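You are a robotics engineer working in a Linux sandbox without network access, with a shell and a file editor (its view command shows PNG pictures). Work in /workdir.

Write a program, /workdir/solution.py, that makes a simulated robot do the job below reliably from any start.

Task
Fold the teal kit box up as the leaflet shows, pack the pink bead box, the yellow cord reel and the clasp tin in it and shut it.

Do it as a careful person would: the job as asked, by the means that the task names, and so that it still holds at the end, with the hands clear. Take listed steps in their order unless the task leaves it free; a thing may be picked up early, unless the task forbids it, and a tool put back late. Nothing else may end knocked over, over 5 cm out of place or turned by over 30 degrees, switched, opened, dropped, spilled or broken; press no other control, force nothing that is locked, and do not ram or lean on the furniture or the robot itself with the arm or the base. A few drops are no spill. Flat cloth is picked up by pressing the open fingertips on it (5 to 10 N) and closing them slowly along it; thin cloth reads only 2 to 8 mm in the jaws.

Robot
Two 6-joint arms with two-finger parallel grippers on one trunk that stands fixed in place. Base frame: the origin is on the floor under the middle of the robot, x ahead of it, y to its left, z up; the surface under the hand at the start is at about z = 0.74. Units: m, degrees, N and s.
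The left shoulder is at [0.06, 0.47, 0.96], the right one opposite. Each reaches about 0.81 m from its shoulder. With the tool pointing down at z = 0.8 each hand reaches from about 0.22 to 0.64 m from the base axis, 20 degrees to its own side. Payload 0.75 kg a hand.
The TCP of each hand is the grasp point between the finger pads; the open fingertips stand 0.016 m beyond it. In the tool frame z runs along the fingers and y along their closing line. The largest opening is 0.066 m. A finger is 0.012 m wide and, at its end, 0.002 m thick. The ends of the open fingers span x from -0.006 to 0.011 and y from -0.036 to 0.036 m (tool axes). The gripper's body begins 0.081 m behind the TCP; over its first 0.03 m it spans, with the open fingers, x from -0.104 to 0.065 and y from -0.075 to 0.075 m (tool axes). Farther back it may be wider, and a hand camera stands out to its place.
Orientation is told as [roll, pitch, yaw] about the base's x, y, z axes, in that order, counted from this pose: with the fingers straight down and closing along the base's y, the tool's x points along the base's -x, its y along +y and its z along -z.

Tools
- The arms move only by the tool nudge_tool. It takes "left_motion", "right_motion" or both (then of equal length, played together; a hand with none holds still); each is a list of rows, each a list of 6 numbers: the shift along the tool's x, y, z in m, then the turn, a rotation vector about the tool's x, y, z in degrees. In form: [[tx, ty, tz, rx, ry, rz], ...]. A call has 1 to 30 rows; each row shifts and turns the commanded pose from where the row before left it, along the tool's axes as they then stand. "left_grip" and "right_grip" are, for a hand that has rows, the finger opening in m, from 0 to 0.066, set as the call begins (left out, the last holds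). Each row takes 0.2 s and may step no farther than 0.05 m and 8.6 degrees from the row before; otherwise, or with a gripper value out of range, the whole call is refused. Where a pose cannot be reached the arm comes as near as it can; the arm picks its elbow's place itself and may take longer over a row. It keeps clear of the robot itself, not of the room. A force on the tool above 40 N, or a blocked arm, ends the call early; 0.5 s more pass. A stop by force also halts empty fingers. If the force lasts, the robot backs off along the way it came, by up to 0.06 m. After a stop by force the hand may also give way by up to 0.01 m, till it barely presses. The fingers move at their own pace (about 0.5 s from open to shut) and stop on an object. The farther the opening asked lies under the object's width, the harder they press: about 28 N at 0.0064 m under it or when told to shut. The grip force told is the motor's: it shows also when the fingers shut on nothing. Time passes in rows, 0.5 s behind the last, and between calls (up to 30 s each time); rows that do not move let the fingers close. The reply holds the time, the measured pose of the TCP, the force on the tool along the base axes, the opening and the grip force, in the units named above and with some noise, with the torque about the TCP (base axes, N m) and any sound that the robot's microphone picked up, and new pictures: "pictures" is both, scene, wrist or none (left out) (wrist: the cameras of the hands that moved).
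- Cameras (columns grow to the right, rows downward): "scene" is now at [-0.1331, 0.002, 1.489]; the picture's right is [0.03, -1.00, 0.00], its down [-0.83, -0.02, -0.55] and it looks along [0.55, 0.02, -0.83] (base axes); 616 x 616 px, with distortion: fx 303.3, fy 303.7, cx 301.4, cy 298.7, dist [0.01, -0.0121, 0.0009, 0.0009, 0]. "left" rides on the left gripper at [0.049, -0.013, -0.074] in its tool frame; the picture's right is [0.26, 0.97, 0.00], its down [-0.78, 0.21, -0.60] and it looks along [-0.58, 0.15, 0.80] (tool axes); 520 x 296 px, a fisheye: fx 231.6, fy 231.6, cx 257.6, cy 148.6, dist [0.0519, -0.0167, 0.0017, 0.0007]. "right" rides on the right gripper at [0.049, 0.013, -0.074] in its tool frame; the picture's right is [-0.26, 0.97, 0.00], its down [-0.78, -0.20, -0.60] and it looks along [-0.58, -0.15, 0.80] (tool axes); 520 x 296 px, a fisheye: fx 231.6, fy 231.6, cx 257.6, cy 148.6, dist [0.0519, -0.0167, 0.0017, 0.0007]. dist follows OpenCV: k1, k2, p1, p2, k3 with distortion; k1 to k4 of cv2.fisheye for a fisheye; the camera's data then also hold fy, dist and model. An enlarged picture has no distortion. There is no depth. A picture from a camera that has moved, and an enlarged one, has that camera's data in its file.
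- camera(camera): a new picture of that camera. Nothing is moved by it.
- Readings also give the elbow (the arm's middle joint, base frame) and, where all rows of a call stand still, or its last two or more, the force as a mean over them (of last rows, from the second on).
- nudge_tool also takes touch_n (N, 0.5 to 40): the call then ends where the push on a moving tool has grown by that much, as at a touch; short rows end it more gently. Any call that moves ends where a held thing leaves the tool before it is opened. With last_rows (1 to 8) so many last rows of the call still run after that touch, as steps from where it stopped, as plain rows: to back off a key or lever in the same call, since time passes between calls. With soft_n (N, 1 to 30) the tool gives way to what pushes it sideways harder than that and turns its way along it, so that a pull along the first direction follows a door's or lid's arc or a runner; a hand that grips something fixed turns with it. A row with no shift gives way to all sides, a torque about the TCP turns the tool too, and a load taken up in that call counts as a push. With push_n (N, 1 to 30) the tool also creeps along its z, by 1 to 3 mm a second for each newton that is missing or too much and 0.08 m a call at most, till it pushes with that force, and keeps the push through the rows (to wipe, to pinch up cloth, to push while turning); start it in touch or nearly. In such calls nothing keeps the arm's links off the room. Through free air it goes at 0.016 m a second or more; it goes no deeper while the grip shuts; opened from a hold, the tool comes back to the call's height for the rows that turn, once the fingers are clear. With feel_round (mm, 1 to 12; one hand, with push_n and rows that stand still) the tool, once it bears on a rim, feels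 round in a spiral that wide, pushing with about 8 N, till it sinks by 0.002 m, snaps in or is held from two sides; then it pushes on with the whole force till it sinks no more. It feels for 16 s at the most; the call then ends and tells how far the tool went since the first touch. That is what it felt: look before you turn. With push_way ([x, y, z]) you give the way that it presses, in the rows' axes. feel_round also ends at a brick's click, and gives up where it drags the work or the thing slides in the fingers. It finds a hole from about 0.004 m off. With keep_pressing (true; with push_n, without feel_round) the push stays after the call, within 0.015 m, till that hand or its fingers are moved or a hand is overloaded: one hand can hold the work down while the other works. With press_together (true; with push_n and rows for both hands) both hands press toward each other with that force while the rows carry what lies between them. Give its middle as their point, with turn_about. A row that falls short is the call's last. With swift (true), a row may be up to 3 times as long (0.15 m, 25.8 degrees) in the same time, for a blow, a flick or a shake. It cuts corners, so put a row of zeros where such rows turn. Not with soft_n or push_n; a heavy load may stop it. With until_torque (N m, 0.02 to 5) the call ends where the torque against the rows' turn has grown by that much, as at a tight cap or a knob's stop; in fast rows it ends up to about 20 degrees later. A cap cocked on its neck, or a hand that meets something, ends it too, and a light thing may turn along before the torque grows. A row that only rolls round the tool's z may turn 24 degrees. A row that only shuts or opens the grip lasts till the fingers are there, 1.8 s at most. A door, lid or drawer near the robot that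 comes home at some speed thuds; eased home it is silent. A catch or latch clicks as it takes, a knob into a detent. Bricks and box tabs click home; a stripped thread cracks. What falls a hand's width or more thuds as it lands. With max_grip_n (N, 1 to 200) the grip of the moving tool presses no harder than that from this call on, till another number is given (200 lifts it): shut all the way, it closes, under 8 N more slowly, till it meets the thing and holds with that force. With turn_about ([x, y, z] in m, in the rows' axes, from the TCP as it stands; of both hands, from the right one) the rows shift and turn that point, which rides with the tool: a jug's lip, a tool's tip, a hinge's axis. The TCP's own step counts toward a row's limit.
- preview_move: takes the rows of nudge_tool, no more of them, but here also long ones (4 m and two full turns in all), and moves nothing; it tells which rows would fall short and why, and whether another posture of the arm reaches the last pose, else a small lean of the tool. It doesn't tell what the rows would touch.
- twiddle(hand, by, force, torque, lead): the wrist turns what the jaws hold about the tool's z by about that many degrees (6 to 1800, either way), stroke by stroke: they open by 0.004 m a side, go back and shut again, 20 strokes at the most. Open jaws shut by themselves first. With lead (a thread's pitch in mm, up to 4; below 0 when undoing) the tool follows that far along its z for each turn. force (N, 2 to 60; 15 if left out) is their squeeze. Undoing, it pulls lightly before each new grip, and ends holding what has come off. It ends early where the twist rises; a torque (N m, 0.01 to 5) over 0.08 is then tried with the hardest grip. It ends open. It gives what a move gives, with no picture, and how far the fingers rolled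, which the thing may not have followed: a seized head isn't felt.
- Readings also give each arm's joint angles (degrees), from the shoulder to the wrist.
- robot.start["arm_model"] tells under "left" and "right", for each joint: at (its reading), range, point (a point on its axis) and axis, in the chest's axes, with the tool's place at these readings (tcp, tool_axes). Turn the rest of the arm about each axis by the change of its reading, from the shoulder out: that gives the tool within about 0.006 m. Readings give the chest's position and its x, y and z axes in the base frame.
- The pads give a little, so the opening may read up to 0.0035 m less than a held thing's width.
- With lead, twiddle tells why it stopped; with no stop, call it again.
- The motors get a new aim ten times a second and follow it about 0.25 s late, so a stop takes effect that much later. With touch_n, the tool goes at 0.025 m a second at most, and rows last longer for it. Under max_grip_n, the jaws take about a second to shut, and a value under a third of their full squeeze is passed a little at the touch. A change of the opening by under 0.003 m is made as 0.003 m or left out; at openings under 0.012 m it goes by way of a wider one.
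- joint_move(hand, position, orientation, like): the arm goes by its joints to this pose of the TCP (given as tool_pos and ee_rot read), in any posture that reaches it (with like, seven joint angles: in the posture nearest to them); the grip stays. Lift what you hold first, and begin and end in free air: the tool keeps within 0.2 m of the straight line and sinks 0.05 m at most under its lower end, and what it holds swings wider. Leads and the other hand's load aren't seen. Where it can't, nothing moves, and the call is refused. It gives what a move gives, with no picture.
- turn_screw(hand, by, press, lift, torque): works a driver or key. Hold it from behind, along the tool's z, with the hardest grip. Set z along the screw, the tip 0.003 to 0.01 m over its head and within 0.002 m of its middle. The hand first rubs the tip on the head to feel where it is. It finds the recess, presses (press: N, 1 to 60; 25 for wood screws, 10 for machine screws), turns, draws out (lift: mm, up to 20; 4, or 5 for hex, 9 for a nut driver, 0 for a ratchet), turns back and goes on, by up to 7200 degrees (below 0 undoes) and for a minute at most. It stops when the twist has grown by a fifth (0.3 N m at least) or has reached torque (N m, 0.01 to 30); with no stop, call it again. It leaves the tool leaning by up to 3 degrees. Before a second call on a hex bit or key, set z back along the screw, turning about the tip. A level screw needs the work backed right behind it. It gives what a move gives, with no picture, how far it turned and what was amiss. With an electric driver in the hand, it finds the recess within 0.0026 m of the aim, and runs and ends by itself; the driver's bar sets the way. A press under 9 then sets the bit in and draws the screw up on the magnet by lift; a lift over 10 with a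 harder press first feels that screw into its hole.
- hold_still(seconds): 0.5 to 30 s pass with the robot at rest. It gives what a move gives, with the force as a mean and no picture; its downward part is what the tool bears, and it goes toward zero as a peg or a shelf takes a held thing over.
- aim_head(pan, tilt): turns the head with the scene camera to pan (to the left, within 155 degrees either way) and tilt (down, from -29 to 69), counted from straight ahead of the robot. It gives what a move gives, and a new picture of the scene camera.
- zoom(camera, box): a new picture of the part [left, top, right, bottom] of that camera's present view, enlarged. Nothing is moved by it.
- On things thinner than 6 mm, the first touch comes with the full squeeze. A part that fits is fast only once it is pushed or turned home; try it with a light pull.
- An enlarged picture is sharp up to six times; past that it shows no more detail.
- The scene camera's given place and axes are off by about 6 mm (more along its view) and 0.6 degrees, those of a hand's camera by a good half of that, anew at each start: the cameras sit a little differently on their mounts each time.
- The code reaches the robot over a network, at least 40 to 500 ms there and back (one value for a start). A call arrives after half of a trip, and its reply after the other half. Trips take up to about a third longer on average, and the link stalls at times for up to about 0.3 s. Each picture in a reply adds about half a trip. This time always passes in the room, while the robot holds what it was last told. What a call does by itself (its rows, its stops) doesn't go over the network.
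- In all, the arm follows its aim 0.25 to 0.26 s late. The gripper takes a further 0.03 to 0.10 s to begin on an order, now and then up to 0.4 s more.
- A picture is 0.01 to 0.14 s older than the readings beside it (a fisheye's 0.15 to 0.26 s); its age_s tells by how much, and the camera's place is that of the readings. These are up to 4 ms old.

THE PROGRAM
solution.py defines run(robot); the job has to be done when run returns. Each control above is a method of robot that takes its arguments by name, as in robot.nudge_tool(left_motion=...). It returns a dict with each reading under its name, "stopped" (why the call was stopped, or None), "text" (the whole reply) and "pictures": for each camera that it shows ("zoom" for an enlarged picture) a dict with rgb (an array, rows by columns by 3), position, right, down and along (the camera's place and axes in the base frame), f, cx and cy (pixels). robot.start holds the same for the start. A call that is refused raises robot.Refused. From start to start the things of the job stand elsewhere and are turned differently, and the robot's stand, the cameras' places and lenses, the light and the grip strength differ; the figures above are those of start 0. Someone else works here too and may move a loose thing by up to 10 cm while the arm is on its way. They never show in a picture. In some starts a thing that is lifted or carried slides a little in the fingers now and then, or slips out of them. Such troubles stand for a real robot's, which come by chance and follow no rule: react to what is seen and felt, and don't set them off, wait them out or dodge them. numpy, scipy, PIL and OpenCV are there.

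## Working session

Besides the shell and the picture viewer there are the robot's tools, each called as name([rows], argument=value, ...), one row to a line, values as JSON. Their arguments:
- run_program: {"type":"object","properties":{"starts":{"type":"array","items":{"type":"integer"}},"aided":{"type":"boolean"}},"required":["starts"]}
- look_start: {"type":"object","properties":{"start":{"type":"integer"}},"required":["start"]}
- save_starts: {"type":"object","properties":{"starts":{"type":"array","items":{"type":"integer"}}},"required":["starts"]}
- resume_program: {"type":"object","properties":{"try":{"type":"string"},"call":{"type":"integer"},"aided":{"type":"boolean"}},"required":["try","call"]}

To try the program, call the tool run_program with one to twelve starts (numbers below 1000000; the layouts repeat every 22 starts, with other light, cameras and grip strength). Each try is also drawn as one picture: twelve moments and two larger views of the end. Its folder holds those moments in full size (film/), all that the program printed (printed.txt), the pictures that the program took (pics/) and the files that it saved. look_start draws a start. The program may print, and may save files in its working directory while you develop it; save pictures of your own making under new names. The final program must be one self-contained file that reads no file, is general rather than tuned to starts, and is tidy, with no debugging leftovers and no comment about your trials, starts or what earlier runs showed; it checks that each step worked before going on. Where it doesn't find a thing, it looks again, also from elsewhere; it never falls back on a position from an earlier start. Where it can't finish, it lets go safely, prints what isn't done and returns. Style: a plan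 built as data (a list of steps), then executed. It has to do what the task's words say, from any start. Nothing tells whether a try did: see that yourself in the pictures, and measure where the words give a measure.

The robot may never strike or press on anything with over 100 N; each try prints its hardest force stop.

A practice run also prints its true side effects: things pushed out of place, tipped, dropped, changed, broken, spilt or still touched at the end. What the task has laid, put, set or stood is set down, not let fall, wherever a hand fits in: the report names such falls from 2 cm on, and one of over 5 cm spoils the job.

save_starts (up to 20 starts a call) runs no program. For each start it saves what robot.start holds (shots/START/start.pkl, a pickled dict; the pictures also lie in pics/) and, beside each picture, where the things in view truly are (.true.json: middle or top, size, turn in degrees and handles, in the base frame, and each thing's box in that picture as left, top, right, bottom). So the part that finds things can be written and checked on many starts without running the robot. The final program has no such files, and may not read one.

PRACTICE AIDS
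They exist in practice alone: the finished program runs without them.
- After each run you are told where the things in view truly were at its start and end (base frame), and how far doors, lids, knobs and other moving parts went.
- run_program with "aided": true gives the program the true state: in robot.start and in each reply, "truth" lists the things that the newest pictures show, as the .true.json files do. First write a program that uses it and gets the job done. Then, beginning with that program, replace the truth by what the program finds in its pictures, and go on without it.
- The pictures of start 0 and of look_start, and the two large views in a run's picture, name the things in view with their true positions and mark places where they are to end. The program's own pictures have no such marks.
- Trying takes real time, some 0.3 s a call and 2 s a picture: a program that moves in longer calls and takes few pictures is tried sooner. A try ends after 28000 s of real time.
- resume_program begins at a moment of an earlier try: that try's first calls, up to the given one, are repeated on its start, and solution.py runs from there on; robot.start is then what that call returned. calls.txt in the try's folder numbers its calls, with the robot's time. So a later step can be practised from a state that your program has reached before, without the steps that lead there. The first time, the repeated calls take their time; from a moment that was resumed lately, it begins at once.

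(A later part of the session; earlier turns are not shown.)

```bash
cd /workdir && ls dev3 && wc -l dev3/*.py && cat solution.py
```

```text
__pycache__
build.py
dbg.py
mock.py
mockall.sh
p1_core.py
p2_card.py
p3_sight.py
p4_eyes.py
p5_job.py
p6_fold.py
p7_pack.py
p8_plan.py
whole.py
     3 dev3/build.py
   113 dev3/dbg.py
   101 dev3/mock.py
   285 dev3/p1_core.py
   149 dev3/p2_card.py
   189 dev3/p3_sight.py
    88 dev3/p4_eyes.py
   216 dev3/p5_job.py
   429 dev3/p6_fold.py
   181 dev3/p7_pack.py
    43 dev3/p8_plan.py
  1594 dev3/whole.py
  3391 total
import sys; sys.path.insert(0,'/workdir/dev3')
import dbg
def run(robot):
    dbg.S['forces']=True; dbg.W.ATTEMPTS=1
    dbg.main(robot,until=7)
```

```bash
cd /workdir && cat dev3/p1_core.py dev3/p2_card.py
```

```text
import contextlib
import functools
import itertools

import cv2
import numpy as np
from scipy import ndimage
from scipy.signal import fftconvolve
from scipy.spatial.transform import Rotation

TABLE = 740.0
UP = np.array([0.0, 0.0, 1.0])
DOWN_POSE = np.diag([-1.0, 1.0, -1.0])
FLANGE = np.array([[0.0, 0.0, 1.0], [0.0, 1.0, 0.0], [-1.0, 0.0, 0.0]])
UPPER_ARM, FOREARM, HAND = np.array([60.0, 0.0, 300.0]), 300.0, 200.0
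JOINT_LOW = np.array([-170.0, -100.0, 6.0, -170.0, 8.0, -170.0])
JOINT_HIGH = np.array([170.0, 68.0, 175.0, 170.0, 123.0, 170.0])
STIFFNESS = np.array([2.6, 4.3, 4.2, 0.57, 1.4, 0.3])
SAG = np.array([0.0, 3.3, 1.5, 4.0, 2.7, 0.0])
SLACK = np.array([0.0, 0.2, 0.05, 0.0, 0.0, 0.0])
FRICTION = np.array([0.17, 0.22, 0.2, 0.12, 0.2, 0.12])
FRICTION_GAIN = np.array([0.0, 0.53, 0.4, 0.0, 0.0, 0.0])
TIP_X, TIP_Z, OPEN = 4.0, 16.0, 66.0


class Trouble(Exception):
    """A step cannot go on as planned."""


def sin(deg):
    return np.sin(np.radians(deg))


def cos(deg):
    return np.cos(np.radians(deg))


def atan(y, x):
    return np.degrees(np.arctan2(y, x))


def unit(v):
    v = np.asarray(v, float)
    return v / np.linalg.norm(v)


def rx(deg):
    c, s = cos(deg), sin(deg)
    return np.array([[1, 0, 0], [0, c, -s], [0, s, c]])


def ry(deg):
    c, s = cos(deg), sin(deg)
    return np.array([[c, 0, s], [0, 1, 0], [-s, 0, c]])


def rz(deg):
    c, s = cos(deg), sin(deg)
    return np.array([[c, -s, 0], [s, c, 0], [0, 0, 1]])


def turn_of(vector):
    return Rotation.from_rotvec(vector, degrees=True).as_matrix()


def vector_of(matrix):
    return Rotation.from_matrix(matrix).as_rotvec(degrees=True)


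def tool_axes(along, closing):
    z = unit(along)
    y = unit(closing - z * (closing @ z))
    return np.column_stack([np.cross(y, z), y, z])


def tip_pose(point, axes, side=0.0):
    """The tool's pose that puts a fingertip, `side` mm along the closing line, at `point`."""
    return point - axes @ [TIP_X, side, TIP_Z], axes


def between(a, b, shift, turn):
    """Poses from a (left out) to b in steps of at most `shift` mm and `turn` degrees."""
    swing = vector_of(a[1].T @ b[1])
    n = int(max(np.linalg.norm(b[0] - a[0]) / shift, np.linalg.norm(swing) / turn)) + 1
    return [(a[0] + (b[0] - a[0]) * k / n, a[1] @ turn_of(swing * k / n)) for k in range(1, n + 1)]


def rows_along(poses):
    return [np.r_[a[1].T @ (b[0] - a[0]) / 1000, vector_of(a[1].T @ b[1])].tolist() for a, b in zip(poses, poses[1:])]


class Arm:
    """Kinematics of one arm, its calibration, and how its soft joints trail their command."""

    def __init__(self, name):
        self.name = name
        self.sign = 1.0 if name == "right" else -1.0
        self.shoulder = np.array([60.0, -470.0 * self.sign, 960.0])
        self.cal = np.zeros(18)
        self.way = np.zeros(6)
        self.bias = np.zeros(6)
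        self.pressing = None

    def chain(self, q):
        upper = rz(self.sign * q[0]) @ ry(q[1])
        fore = upper @ ry(q[2] - 90)
        rolled = fore @ rx(self.sign * q[3])
        hand = rolled @ ry(q[4]) @ rx(self.sign * q[5])
        elbow = self.shoulder + upper @ UPPER_ARM
        wrist = elbow + fore[:, 0] * FOREARM
        axes = [self.sign * UP, upper[:, 1], upper[:, 1], self.sign * fore[:, 0], rolled[:, 1], self.sign * hand[:, 0]]
        points = [self.shoulder, self.shoulder, elbow, wrist, wrist, wrist]
        return (wrist + hand[:, 0] * HAND, hand @ FLANGE), np.array(axes), np.array(points)

    def forward(self, q):
        return self.chain(q)[0]

    def inverse(self, pose):
        d = pose[0] - HAND * pose[1][:, 2] - self.shoulder
        span, upper = np.linalg.norm(d), np.linalg.norm(UPPER_ARM)
        if span >= upper + FOREARM:
            raise Trouble(f"a pose is out of the {self.name} arm's reach")
        heading, slope = atan(d[1], d[0]), atan(d[2], np.hypot(d[0], d[1]))
        rise = slope + np.degrees(np.arccos((upper**2 + span**2 - FOREARM**2) / (2 * upper * span)))
        fall = np.degrees(np.arccos((FOREARM**2 + span**2 - upper**2) / (2 * FOREARM * span))) - slope
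        lean = atan(UPPER_ARM[2], UPPER_ARM[0]) - rise
        m = (rz(heading) @ ry(fall)).T @ pose[1] @ FLANGE.T
        bend = np.degrees(np.arccos(np.clip(m[0, 0], -1, 1)))
        return np.array([self.sign * heading, lean, fall - lean + 90, self.sign * atan(m[1, 0], -m[2, 0]),
                         bend, self.sign * atan(m[0, 1], m[0, 2])])

    def read(self, reply):
        self.told = (1000 * np.array(reply[self.name + "_tool_pos"]),
                     Rotation.from_euler("xyz", reply[self.name + "_ee_rot"], degrees=True).as_matrix() @ DOWN_POSE)
        self.q = np.delete(reply[self.name + "_joint angles"], 2)
        self.force = np.array(reply[self.name + "_wrist_force"])
        self.opening = 1000 * reply[self.name + "_opening"]
        try:
            finer = self.inverse(self.told)
        except Trouble:
            return
        if abs(finer - self.q).max() < 2:
            self.q = finer

    def pose(self, q=None, cal=None):
        """Where the tool truly is at these joint readings."""
        cal = self.cal if cal is None else cal
        p, axes = self.forward((self.q if q is None else q) + cal[:6])
        tilt = turn_of(cal[15:18])
        return self.shoulder + cal[12:15] + tilt @ (p - self.shoulder), tilt @ axes

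    def solve(self, pose):
        """The joint readings at which the tool truly has this pose."""
        tilt = turn_of(self.cal[15:18])
        p = self.shoulder + (pose[0] - self.shoulder - self.cal[12:15]) @ tilt
        q = self.inverse((p, tilt.T @ pose[1])) - self.cal[:6]
        if (q < JOINT_LOW).any() or (q > JOINT_HIGH).any():
            raise Trouble(f"a pose lies beyond the {self.name} arm's joint limits {q.round()}")
        return q

    def tip(self, side=0.0):
        p, axes = self.pose()
        return p + axes @ [TIP_X, side, TIP_Z]

    def torques(self, q, force, offset=(0.0, 0.0, 0.0)):
        """Joint torques (N m) with which a point of the tool exerts a force."""
        (p, tool), axes, points = self.chain(q)
        return np.cross(axes, p + tool @ offset - points) @ force / 1000

    def aim(self, q, force=None):
        """The command that brings the joints to q, the fingertips pressing with `force`."""
        step = q - self.goal
        moved = abs(step) > 0.05
        self.way = np.where(moved, np.sign(step), self.way)
        self.goal = np.where(moved, q, self.goal)
        load = SAG * self.torques(q, UP, (0.0, 0.0, -0.7 * HAND))
        if force is not None:
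            load += self.torques(q, force, (TIP_X, 0, TIP_Z)) / STIFFNESS
        return q + SLACK + load + self.way * (FRICTION + FRICTION_GAIN * abs(load)) + self.bias


class Rig:
    """Both arms, moved through true poses (mm, base frame)."""

    def __init__(self, robot):
        self.robot = robot
        self.arms = {name: Arm(name) for name in ("left", "right")}
        self.clicks = self.squeezes = 0
        self.take(robot.start)
        for arm in self.arms.values():
            self.forget(arm)

    def take(self, reply):
        self.reply = reply
        self.clicks += reply["text"].count("click")
        self.squeezes += "would meet the robot's body" in reply["text"]
        for arm in self.arms.values():
            arm.read(reply)
        return reply

    @staticmethod
    def forget(arm):
        arm.goal, arm.way, arm.bias = arm.q.copy(), np.zeros(6), np.zeros(6)
        arm.command = arm.forward(arm.aim(arm.q, -arm.force[2] * UP))

    def travel(self, arm, pose):
        """A free move by the joints, after which the commanded pose is known exactly."""
        arm.goal, arm.bias, arm.pressing = arm.q.copy(), np.zeros(6), None
        q = arm.aim(arm.solve(pose))
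        p, axes = arm.forward(q)
        angles = Rotation.from_matrix(axes @ DOWN_POSE).as_euler("xyz", degrees=True)
        try:
            self.take(self.robot.joint_move(hand=arm.name, position=(p / 1000).tolist(), orientation=angles.tolist(),
                                            like=np.insert(q, 2, 0.0).tolist()))
        except self.robot.Refused as refusal:
            self.forget(arm)
            raise Trouble(str(refusal)) from refusal
        arm.command = p, axes
        if self.reply["stopped"]:
            self.forget(arm)
            raise Trouble(self.reply["stopped"])

    def send(self, arm, commands, grip=None, **options):
        """Plays commanded joint angles as rows; returns why it was stopped, if it was."""
        poses = [arm.command]
        for q in commands:
            poses += between(poses[-1], arm.forward(q), 48, 8.4)
        rows = rows_along(poses)
        if grip is not None:
            options[arm.name + "_grip"] = float(np.clip(grip, 0, OPEN)) / 1000
        for first in range(0, len(rows), 30):
            self.take(self.robot.nudge_tool(**{arm.name + "_motion": rows[first:first + 30]}, **options))
            if self.reply["stopped"]:
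                self.forget(arm)
                return self.reply["stopped"]
            if "out of reach" in self.reply["text"]:
                self.forget(arm)
                return "the arm fell short of a pose"
        arm.command = poses[-1]

    def move(self, arm, poses, step=20.0, turn=7.0, force=None, rest=1, laden=False, **options):
        """Leads the tool through true poses, in rows of `step` mm and `turn` degrees."""
        path = [arm.pose(arm.goal)]
        for pose in poses:
            path += between(path[-1], pose, step, turn)
        joints = [arm.solve(pose) for pose in path[1:]]
        arm.pressing = None if force is None else (joints[-1], force)
        for _ in range(3):
            commands = [arm.aim(q, force) for q in joints]
            stop = self.send(arm, commands + commands[-1:] * rest, **options)
            if not stop:
                return
            if laden or "left the tool" not in stop:
                break
            for other in self.arms.values():
                if other is not arm and other.pressing:
                    self.forget(other)
                    self.send(other, [other.aim(*other.pressing)] * 2)
            joints = joints[int(np.argmin([np.linalg.norm(q - arm.q) for q in joints])):]
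            if force is None and arm.opening > 50:
                self.travel(arm, arm.pose(joints[0]))
        raise Trouble(stop)

    def slide(self, paths, push):
        """Leads both tools along their paths together, each pressing down on what it drags."""
        rows = {}
        for arm, path in paths.items():
            force = push * (0.3 * unit(path[-1][0] - path[0][0]) - UP)
            poses = [arm.command] + [arm.forward(arm.aim(arm.solve(pose), force)) for pose in path[1:] + path[-1:] * 2]
            rows[arm.name + "_motion"], arm.command = rows_along(poses), poses[-1]
        if self.take(self.robot.nudge_tool(**rows))["stopped"]:
            raise Trouble(self.reply["stopped"])

    def settle(self, arm, pose, **options):
        """Goes to a pose and trims away what the joints' friction and give leave."""
        self.move(arm, [pose], **options)
        target = arm.solve(pose)
        for _ in range(2):
            now = arm.pose()
            if np.linalg.norm((now[0] - pose[0]) * [1, 1, 0.6]) < 1.2 and np.linalg.norm(vector_of(now[1].T @ pose[1])) < 0.6:
                break
            error = target - arm.q
            arm.bias += error * np.where(error * arm.way > 0, 0.9, 0.3)
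            arm.goal = arm.q.copy()
            self.send(arm, [arm.aim(target, options.get("force"))] * 2)
THICK = 3.0
HALF, SIDE, WALL, TOP, INNER, LID, WING, FLAP = 86.6, 53.2, 52.9, 6.8, 57.7, 163.2, 44.4, 45.0


def both_halves(half):
    return half + [(-x, y) for x, y in half[::-1]]


# name: parent, a point of its crease, the way from there to its free edge, its outline in the flat blank.
# The box's X runs across it, away from the robot, and its Y toward the front wall.
PANELS = {
    "floor": (None, (0, 0), (0, 1), both_halves([(86.6, -86.6), (86.6, 86.6)])),
    "front wall": ("floor", (0, 86.6), (0, 1), both_halves([(87.3, 86.6), (87.3, 139.5)])),
    "wall top": ("front wall", (0, 139.5), (0, 1), both_halves([(84, 139.5), (84, 146.3)])),
    "inner wall": ("wall top", (0, 146.3), (0, 1),
                   both_halves([(84, 146.3), (81, 197.2), (63, 197.2), (61.5, 200.4), (32.5, 200.4), (31, 197.2)])),
    "back wall": ("floor", (0, -86.6), (0, -1), both_halves([(87.3, -86.6), (87.3, -139.8)])),
    "lid": ("back wall", (0, -139.8), (0, -1), both_halves([(82, -139.8), (82, -303)])),
    "flap": ("lid", (0, -303), (0, -1), both_halves([(77.5, -303), (65, -348)])),
}
ENDS = {1: "far", -1: "near"}
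for way, end in ENDS.items():
    for part, (parent, crease, outward, outline) in {
        "side": ("floor", (86.6, 0), (1, 0), [(86.6, -83.2), (139.8, -83.2), (139.8, 83.2), (86.6, 83.2)]),
        "front ear": (end + " side", (113, 83.2), (0, 1),
                      [(89.5, 83.2), (89.5, 142.7), (126.5, 142.7), (137.6, 123.5), (137.6, 83.2)]),
        "back ear": (end + " side", (113, -83.2), (0, -1),
                     [(89.5, -83.2), (89.5, -142.7), (126.5, -142.7), (137.6, -123.5), (137.6, -83.2)]),
        "wing": ("lid", (82, -236), (1, 0), [(82, -145.6), (89.5, -147.2), (96.5, -151.3), (108, -163.5),
                                             (116.5, -176.5), (126.4, -194), (126.4, -278), (82, -296.4)]),
    }.items():
        PANELS[f"{end} {part}"] = (parent, (way * crease[0], crease[1]), (way * outward[0], outward[1]),
                                    [(way * x, y) for x, y in outline])
NAMES = list(PANELS)
SLOTS = [[(way * 29.5, 78), (way * 66, 78), (way * 66, 82.6), (way * 29.5, 82.6)] for way in ENDS]


def carried(panel):
    """The numbers of a panel and of all that turn with it."""
    return [NAMES.index(panel)] + [index for name in NAMES if PANELS[name][0] == panel for index in carried(name)]


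class Blank:
    """The die-cut shape: which panel lies at a point of the flat blank, and points along its cut edges."""
    CORNER, CELL = np.array([-150.0, -360.0]), 0.25

    def __init__(self):
        self.chart = np.full((2300, 1200), -1, np.int16)
        outlines = [(index, index, np.array(panel[3])) for index, panel in enumerate(PANELS.values())]
        outlines += [(0, -1, np.array(slot)) for slot in SLOTS]
        for _, label, outline in outlines:
            cv2.fillPoly(self.chart, [np.int32((outline - self.CORNER) / self.CELL)], label)
        rows = []
        for index, _, outline in outlines:
            for a, b in zip(outline, np.roll(outline, -1, 0)):
                along, count = unit(b - a), int(np.linalg.norm(b - a) / 3.5)
                across = 0.6 * np.array([along[1], -along[0]])
                for point in a + np.outer((np.arange(count) + 0.5) / max(count, 1), b - a):
                    if sorted(self.panel_at(np.array([point + across, point - across]))) == [-1, index]:
                        rows += [[index, *point, z, *along, 0] for z in (0, THICK)]
        rows = np.array(rows)
        self.owner, self.points, self.along = rows[:, 0].astype(int), rows[:, 1:4], rows[:, 4:]

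    def panel_at(self, points):
        cell = np.clip((points[:, :2] - self.CORNER) / self.CELL, 0, [1199, 2299]).astype(int)
        return self.chart[cell[:, 1], cell[:, 0]]


class Box:
    """The box as it stands: x, y and turn of its floor, then the angle of every crease."""
    blank = Blank()

    def __init__(self, state):
        self.state = np.array(state, float)
        self.middle, self.turn = np.r_[self.state[:2], TABLE], self.state[2]
        self.axes = rz(self.turn) * [np.copysign(1, cos(self.turn)), 1, 1]
        turns, shifts = [self.axes], [self.middle]
        for name in NAMES[1:]:
            parent, crease, outward, _ = PANELS[name]
            index, pivot = NAMES.index(parent), np.array([*crease, THICK / 2])
            fold = rx(outward[1] * self[name]) if outward[1] else ry(-outward[0] * self[name])
            shifts.append(shifts[index] + turns[index] @ (pivot - fold @ pivot))
            turns.append(turns[index] @ fold)
        self.turns, self.shifts = np.array(turns), np.array(shifts)

    def __getitem__(self, name):
        return self.state[2 + NAMES.index(name)]

    def folded(self, angles):
        state = self.state.copy()
        for name, angle in angles.items():
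            state[2 + NAMES.index(name)] = angle
        return Box(state)

    def placed(self, x, y, turn):
        return Box(np.r_[x, y, turn, self.state[3:]])

    def at(self, x, y, z):
        return self.middle + self.axes @ [x, y, z]

    def way(self, x, y, z=0.0):
        return self.axes @ unit([x, y, z])

    def local(self, points):
        return (points - self.middle) @ self.axes

    def carry(self, owner, points):
        """Where points of the flat blank now are."""
        return np.einsum("nij,nj->ni", self.turns[owner], points) + self.shifts[owner]

    def outlines(self):
        return [np.insert(np.array(panel[3]), 2, THICK / 2, 1) @ turn.T + shift
                for panel, turn, shift in zip(PANELS.values(), self.turns, self.shifts)]

    def cast(self, eye, rays):
        """For each ray: how far it goes to the card, and whether it meets a teal face there."""
        reach, teal = np.full(len(rays), np.inf), np.zeros(len(rays), bool)
        for index, (turn, shift) in enumerate(zip(self.turns, self.shifts)):
            origin, way = (eye - shift) @ turn, rays @ turn
            rate = np.where(abs(way[:, 2]) < 1e-3, 1e-3, way[:, 2])
            depths = np.sort([-origin[2] / rate, (THICK - origin[2]) / rate], 0)
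            entry, leave = (self.blank.panel_at(origin + way * depth[:, None]) for depth in depths)
            depth = np.where(entry == index, depths[0], depths.mean(0))
            hit = ((entry == index) | (leave == index)) & (depth > 0) & (depth < reach)
            reach[hit], teal[hit] = depth[hit], entry[hit] >= 0
        return reach, teal

    def borders(self, view, pose, panels=None):
        """The points of cut edges where a view should show teal end, and the way out of the teal in its pixels."""
        blank = self.blank
        chosen = np.arange(len(blank.owner)) if panels is None else np.flatnonzero(np.isin(blank.owner, panels))
        points = self.carry(blank.owner[chosen], blank.points[chosen])
        shown = view.holds(view.pixels(points, pose))
        chosen, points = chosen[shown], points[shown]
        rays = points - pose[0]
        depth = np.linalg.norm(rays, axis=1)
        across = np.cross(rays, self.carry(blank.owner[chosen], blank.points[chosen] + blank.along[chosen]) - points)
        steep = np.linalg.norm(across, axis=1) / depth
        across *= (1.1 / view.focal[0] / np.maximum(steep, 1e-3))[:, None]
        reach, teal = (a.reshape(2, -1) for a in self.cast(pose[0], np.r_[rays + across, rays - across] / np.r_[depth, depth][:, None]))
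        good = (teal[0] != teal[1]) & (reach.min(0) > depth - 8) & (steep > 0.3)
        out = view.pixels(points + across * np.where(teal[0], -1, 1)[:, None], pose) - view.pixels(points, pose)
        along = view.pixels(self.carry(blank.owner[chosen], blank.points[chosen] + blank.along[chosen]), pose)
        normal = (along - view.pixels(points, pose)) @ [[0, 1], [-1, 0]]
        normal *= (np.sign((normal * out).sum(1)) / np.maximum(np.linalg.norm(normal, axis=1), 1e-6))[:, None]
        return chosen[good], normal[good]

    def pixels(self, view, pose, chosen):
        return view.pixels(self.carry(self.blank.owner[chosen], self.blank.points[chosen]), pose)
```

```bash
cd /workdir && cat dev3/p3_sight.py dev3/p4_eyes.py
```

```text
CELL = 2.0
GROUND = np.stack(np.meshgrid(np.arange(100, 900, CELL), np.arange(-760, 760, CELL), [0.0], indexing="ij"), -1)[:, :, 0]
ITEMS = {"pink bead box": (70.0, 48.0, 20.0), "yellow cord reel": (50.0, 50.0, 19.0), "clasp tin": (46.0, 46.0, 18.0)}


class View:
    """A picture and the pose of its camera."""

    def __init__(self, picture):
        self.rgb = cv2.GaussianBlur(np.asarray(picture["rgb"], np.float32), (0, 0), 0.6)
        axes = np.column_stack([picture[key] for key in ("right", "down", "along")])
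        self.pose = 1000 * np.array(picture["position"]), Rotation.from_matrix(axes).as_matrix()
        self.focal = np.array([picture["f"], picture.get("fy", picture["f"])])
        self.centre = np.array([picture["cx"], picture["cy"]])
        self.fisheye = picture["dist"] if picture.get("model") == "fisheye" else None
        self.teal = np.maximum(self.rgb[..., 1] - 1.15 * self.rgb[..., 0], -5)

    def pixels(self, points, pose=None):
        eye, axes = pose or self.pose
        seen = (points - eye) @ axes
        if self.fisheye is None:
            return self.centre + self.focal * seen[..., :2] / np.maximum(seen[..., 2:], 1)
        off = np.maximum(np.hypot(seen[..., 0], seen[..., 1]), 1e-6)
        angle = np.minimum(np.arctan2(off, seen[..., 2]), 1.5)
        angle = angle * np.polyval(np.r_[self.fisheye[::-1], 1], angle**2)
        return self.centre + self.focal * seen[..., :2] * (angle / off)[..., None]

    def holds(self, pixels):
        return ((pixels > 3) & (pixels < np.array(self.teal.shape[::-1]) - 4)).all(-1)

    @staticmethod
    def sample(image, pixels):
        return cv2.remap(image, np.float32(pixels), None, cv2.INTER_LINEAR, borderMode=cv2.BORDER_REPLICATE)

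    def drops(self, pixels, normals, reach):
        """How steeply the teal fades at steps of half a pixel along each normal."""
        steps = np.arange(-reach - 1, reach + 1.1, 0.5)
        profile = self.sample(self.teal, pixels[:, None] + steps[:, None] * normals[:, None])
        return steps[2:-2], (profile[:, :-4] - profile[:, 4:]) / (np.maximum(profile[:, :-4], 0) + 12)

    def edges(self, pixels, normals, reach):
        """The nearest place along each normal where teal ends, and whether there is one."""
        steps, drop = self.drops(pixels, normals, reach)
        rows = np.arange(len(pixels))
        best = np.argmax(np.minimum(drop, 0.45) * (1 - 0.4 * abs(steps) / reach), 1)
        near = np.clip(best[:, None] + np.arange(-5, 6), 0, len(steps) - 1)
        profile = self.sample(self.teal, pixels[:, None] + steps[near][..., None] * normals[:, None])
        fall = np.maximum(-np.diff(profile), 0) ** 3 + 1e-9
        offset = (fall * (steps[near][:, 1:] - 0.25)).sum(1) / fall.sum(1)
        return pixels + offset[:, None] * normals, (drop[rows, best] > 0.28) & (profile.max(1) > 14)

    def from_above(self, height):
        """The picture laid on the ground grid, as masks of what it shows there."""
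        pixels = self.pixels(GROUND + (TABLE + height) * UP)
        red, green, blue = np.moveaxis(self.sample(self.rgb, pixels) * self.holds(pixels)[..., None], -1, 0) + 1
        tint, warmth, teal = np.sqrt(red * blue) / green, red / blue, (red < 0.64 * np.minimum(green, blue * 1.1)) & (green > 20)
        greenish = (abs(tint - 0.86) < 0.07) & (abs(warmth - 1.03) < 0.2) & (green > 70)
        if greenish.sum() < 200:
            return dict.fromkeys(("teal", "table", "yellow", "other", "pink"), np.zeros_like(teal))
        tint, warmth = tint / np.median(tint[greenish]), warmth / np.median(warmth[greenish])
        lit = green > 0.42 * np.median(green[greenish])
        yellow = lit & (warmth > 1.5) & (tint < 1)
        return {"teal": teal, "table": lit & (abs(tint - 1) < 0.06) & (abs(warmth - 1) < 0.3), "yellow": yellow,
                "other": lit & (tint > 1.075) | yellow, "pink": lit & (tint > 1.25)}


def align(views, setting, start, spread, reaches, panels=None):
    """Tunes the numbers from which `setting` makes a box and the views' poses, till its cut edges lie on theirs.

    Returns the numbers, their uncertainty, and the share of each view's expected edges that fit."""
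    numbers, blank = np.array(start, float), Box.blank
    for reach in reaches:
        box, poses = setting(numbers)
        matches, expected = [], []
        for view, pose in zip(views, poses):
            chosen, normals = box.borders(view, pose, panels)
            expected.append(max(len(chosen), 1))
            found, good = view.edges(box.pixels(view, pose, chosen), normals, reach) if len(chosen) else (normals, [])
            matches.append((chosen[good], normals[good], found[good]))

        def misses(values):
            moved, places = setting(values)
            points = moved.carry(blank.owner, blank.points)
            return np.concatenate([((view.pixels(points[chosen], place) - found) * normals).sum(1)
                                   for view, place, (chosen, normals, found) in zip(views, places, matches)])

        miss = misses(numbers)
        slopes = np.column_stack([(misses(numbers + step) - miss) / 0.02 for step in 0.02 * np.eye(len(numbers))])
        change = np.zeros(len(numbers))
        for scale in np.geomspace(reach, max(0.2 * reach, 0.7), 5):
            weights = 0.2 / (1 + ((miss + slopes @ change) / scale) ** 2) ** 2
            firmness = slopes.T @ (slopes * weights[:, None]) + np.diag(1 / spread**2)
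            change = -np.linalg.solve(firmness, slopes.T @ (weights * miss) + (numbers - start) / spread**2)
        numbers += change
    fits = np.split(abs(miss + slopes @ change) < 1.3, np.cumsum([len(match[0]) for match in matches])[:-1])
    return numbers, np.sqrt(np.diag(np.linalg.inv(firmness))), np.array([fit.sum() for fit in fits]) / expected


def agreement(box, views, panels):
    """How well these panels' edges lie on edges in the views."""
    total = 0.0
    for view in views:
        chosen, normals = box.borders(view, view.pose, panels)
        if len(chosen):
            total += (np.clip(view.drops(box.pixels(view, view.pose, chosen), normals, 2)[1].max(1), 0, 0.5) - 0.12).sum()
    return total


def shadow(box, eye):
    """The cells of the ground grid that the box covers, seen from `eye`."""
    mask = np.zeros(GROUND.shape[:2], np.uint8)
    for outline in box.outlines():
        spots = eye + (outline - eye) * (TABLE - eye[2]) / (outline[:, 2:] - eye[2])
        cv2.fillPoly(mask, [np.int32(np.round((spots - GROUND[0, 0])[:, 1::-1] / CELL))], 1)
    return mask


def largest(mask):
    _, labels, stats, _ = cv2.connectedComponentsWithStats(np.uint8(mask))
    return labels == 1 + np.argmax(np.r_[stats[1:, cv2.CC_STAT_AREA], 0])


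def misfit(box, view):
    """How much teal a view shows beyond the box's outline, as a share of that outline."""
    mask = shadow(box, view.pose[0])
    return (largest(view.from_above(0)["teal"] | mask) > cv2.dilate(mask, np.ones((7, 7)))).sum() / mask.sum()


def locate(boxes, view):
    """Of boxes that differ in turn and folding, the one that covers the teal in the view best, in that place."""
    ground = view.from_above(0)
    votes = np.float32(ground["teal"]) - ground["table"] - 0.5 * ground["other"]
    best = 0.0, None
    for box in boxes:
        mask = shadow(box.placed(450, 0, box.turn), view.pose[0])
        score = fftconvolve(votes, mask[::-1, ::-1], "same")
        peak = np.unravel_index(np.argmax(score), score.shape)
        if score[peak] > max(best[0], 0.35 * mask.sum()):
            best = score[peak], box.placed(*(GROUND[peak][:2] - CELL - [50, 0]), box.turn)
    if not best[0]:
        raise Trouble("the box is not in view")
    return best[1]


def footprint(name, turn, margin):
    """The cells that a thing covers, with a margin round it, about its middle."""
    length, width, _ = ITEMS[name]
    x, y, _ = np.moveaxis((GROUND[:61, :61] - GROUND[30, 30]) @ rz(turn), -1, 0)
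    return (np.hypot(x, y) if length == width else np.maximum(abs(x) - (length - width) / 2, abs(y))) < width / 2 + margin


def share(mask, shape):
    """For every cell: how much of the shape, laid about that cell, the mask fills."""
    return cv2.filter2D(np.float32(mask), -1, np.float32(shape) / shape.sum(), borderType=cv2.BORDER_CONSTANT)


def find_items(view):
    """The middle and the turn of each thing to pack whose top the view shows, with free ground round it."""
    tops, ground, found, eye = view.from_above(19.5), view.from_above(0), {}, view.pose[0]
    steep = np.linalg.norm((GROUND - eye)[..., :2], axis=2) < 1.5 * (eye[2] - TABLE)
    free = tops["table"] | tops["teal"] | ground["table"] | ground["teal"]
    solid = cv2.morphologyEx(np.uint8(tops["other"]), cv2.MORPH_CLOSE, np.ones((4, 4))) > 0
    yellow, pink = (share(tops[colour], footprint("clasp tin", 0, 0)) for colour in ("yellow", "pink"))
    for name, coloured, best in (("yellow cord reel", yellow > 0.35, 1.4),
                                 ("pink bead box", (pink > 0.08) & (yellow < 0.1), 1.45),
                                 ("clasp tin", (pink < 0.04) & (yellow < 0.1), 1.72)):
        taken = False
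        for turn in range(0, 180, 4 if ITEMS[name][0] > ITEMS[name][1] else 180):
            rim = footprint(name, turn, 7) & ~footprint(name, turn, 1)
            score = (share(solid, footprint(name, turn, -1)) + share(free, rim)) * (coloured & steep)
            if score.max() > best:
                best, peak = score.max(), np.unravel_index(np.argmax(score), score.shape)
                found[name] = GROUND[peak] + TABLE * UP, float(turn)
                taken = share(score == best, footprint(name, turn, 5)) > 1e-4
        solid, free = solid > taken, free | taken
    return found


def table_bounds(view):
    """The table's near edge straight ahead, the leaflet's foot beyond it, and the foot's two ends."""
    ground = view.from_above(0)
    free = largest(cv2.morphologyEx(np.uint8(ground["table"] | ground["teal"]), cv2.MORPH_CLOSE, np.ones((3, 3))))
    x, y = GROUND[:, 0, 0], GROUND[0, :, 1]
    near = np.percentile(x[free[:, abs(y) < 220].argmax(0)], 75)
    leaflet = largest(ground["other"] & ((x > near + 200) & (x < near + 440))[:, None] & (abs(y) < 420))
    if not leaflet.any():
        return near, x[-1], (0, 0)
    foot = np.percentile(x[leaflet.argmax(0)][leaflet.any(0)], 20)
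    return near, foot, y[leaflet[x < foot + 30].any(0)][[0, -1]]
def corrected(pose, change):
    return pose[0] + pose[1] @ change[:3], pose[1] @ turn_of(change[3:])


class Eyes:
    """The cameras and their calibration."""

    def __init__(self, rig):
        self.rig, self.robot = rig, rig.robot
        self.wide = View(self.robot.aim_head(pan=0, tilt=54)["pictures"]["scene"])
        self.head = np.zeros(6)
        self.lenses = {arm: View(self.robot.start["pictures"][arm.name]) for arm in rig.arms.values()}
        self.mounts = {arm: ((lens.pose[0] - arm.told[0]) @ arm.told[1], arm.told[1].T @ lens.pose[1])
                       for arm, lens in self.lenses.items()}

    def hand_camera(self, arm, q=None, cal=None):
        cal = arm.cal if cal is None else cal
        place, axes = arm.pose(q, cal)
        return corrected((place + axes @ self.mounts[arm][0], axes @ self.mounts[arm][1]), cal[6:12])

    def scene(self, points, margin=8):
        """An enlarged picture from the head that takes in these points."""
        pixels, size = self.wide.pixels(np.array(points)), len(self.wide.teal)
        half = min(np.ptp(pixels, axis=0).max() / 2 + margin, size / 2)
        middle = np.clip((pixels.min(0) + pixels.max(0)) / 2, half, size - half)
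        frame = [int(v) for v in np.r_[middle - half, middle + half]]
        view = View(self.robot.zoom(camera="scene", box=frame)["pictures"]["zoom"])
        view.pose = corrected(view.pose, self.head)
        return view

    def table(self):
        return self.scene([[x, y, TABLE] for x in (260, 760) for y in (-600, 600)], 0)

    def wrist(self, arm):
        view = View(self.robot.camera(camera=arm.name)["pictures"][arm.name])
        view.pose = self.hand_camera(arm)
        return view

    def calibrate(self, box, scene, shots):
        """Finds the errors of the arms and cameras from pictures (arm, joints, view) of the flat blank."""
        arms = list(self.rig.arms.values())

        def setting(numbers):
            cals = dict(zip(arms, numbers[9:].reshape(2, -1)))
            poses = [self.hand_camera(arm, q, cals[arm]) for arm, q, _ in shots]
            return box.placed(*numbers[:3]), [corrected(scene.pose, numbers[3:9])] + poses

        per_arm = np.repeat([1.0, 2.5, 2.5, 0.3, 4.0, 0.4], 3)
        spread = np.r_[20, 20, 2, 6, 6, 10, 0.6, 0.6, 0.6, per_arm, per_arm]
        start = np.r_[box.state[:3], np.zeros(42)]
        numbers, _, fits = align([scene] + [shot[2] for shot in shots], setting, start, spread, (40, 25, 14, 7, 4, 2.5))
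        self.head = numbers[3:9]
        for arm, cal in zip(arms, numbers[9:].reshape(2, -1)):
            arm.cal = cal
        return box.placed(*numbers[:3]), fits

    def find_box(self, box, view, doubt, foldings=({},)):
        """Searches a view for the box, turned by up to `doubt` degrees, then measures its place in a closer one."""
        rough = locate([box.folded(angles).placed(0, 0, box.turn + turn)
                        for turn in range(-doubt, doubt + 1, 8) for angles in foldings], view)
        view = self.scene(np.vstack(rough.outlines()))
        numbers = align([view], lambda place: (rough.placed(*place), [view.pose]), rough.state[:3],
                        np.array([20, 20, 5.0]), (20, 10, 5, 3))[0]
        return rough.placed(*numbers), view

    def track(self, box, moved, arm=None):
        """Measures the box anew. `moved` gives, for the panels that were worked on, the range their angle may be in."""
        views = [self.scene(np.vstack(box.outlines()), 12)] + ([self.wrist(arm)] if arm else [])
        poses = [view.pose for view in views]
        worked = [index for panel in moved for index in carried(panel)]
        still = [index for index in range(len(NAMES)) if index not in worked]
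        place = align(views, lambda place: (box.placed(*place), poses), box.state[:3], np.array([15, 15, 3.0]),
                      (24, 12, 5), still)[0]
        box = box.placed(*place)
        if moved:
            trials = itertools.product(*(np.arange(low, high + 1, 3.0) for low, high in moved.values()))
            box = max((box.folded(dict(zip(moved, angles))) for angles in trials),
                      key=lambda trial: agreement(trial, views, worked))
        count = len(box.state)

        def setting(numbers):
            return Box(numbers[:count]), poses[:1] + [corrected(pose, numbers[count:]) for pose in poses[1:]]

        spread = np.r_[5, 5, 2, [4.0 if name in moved else 1.0 for name in NAMES[1:]], 0.6, 0.6, 0.6, 0.15, 0.15, 0.15]
        numbers, _, fits = align(views, setting, np.r_[box.state, np.zeros(6)], spread, (5, 3, 2))
        if fits.max() < 0.2:
            raise Trouble("the box is not where it was")
        return Box(numbers[:count])
```

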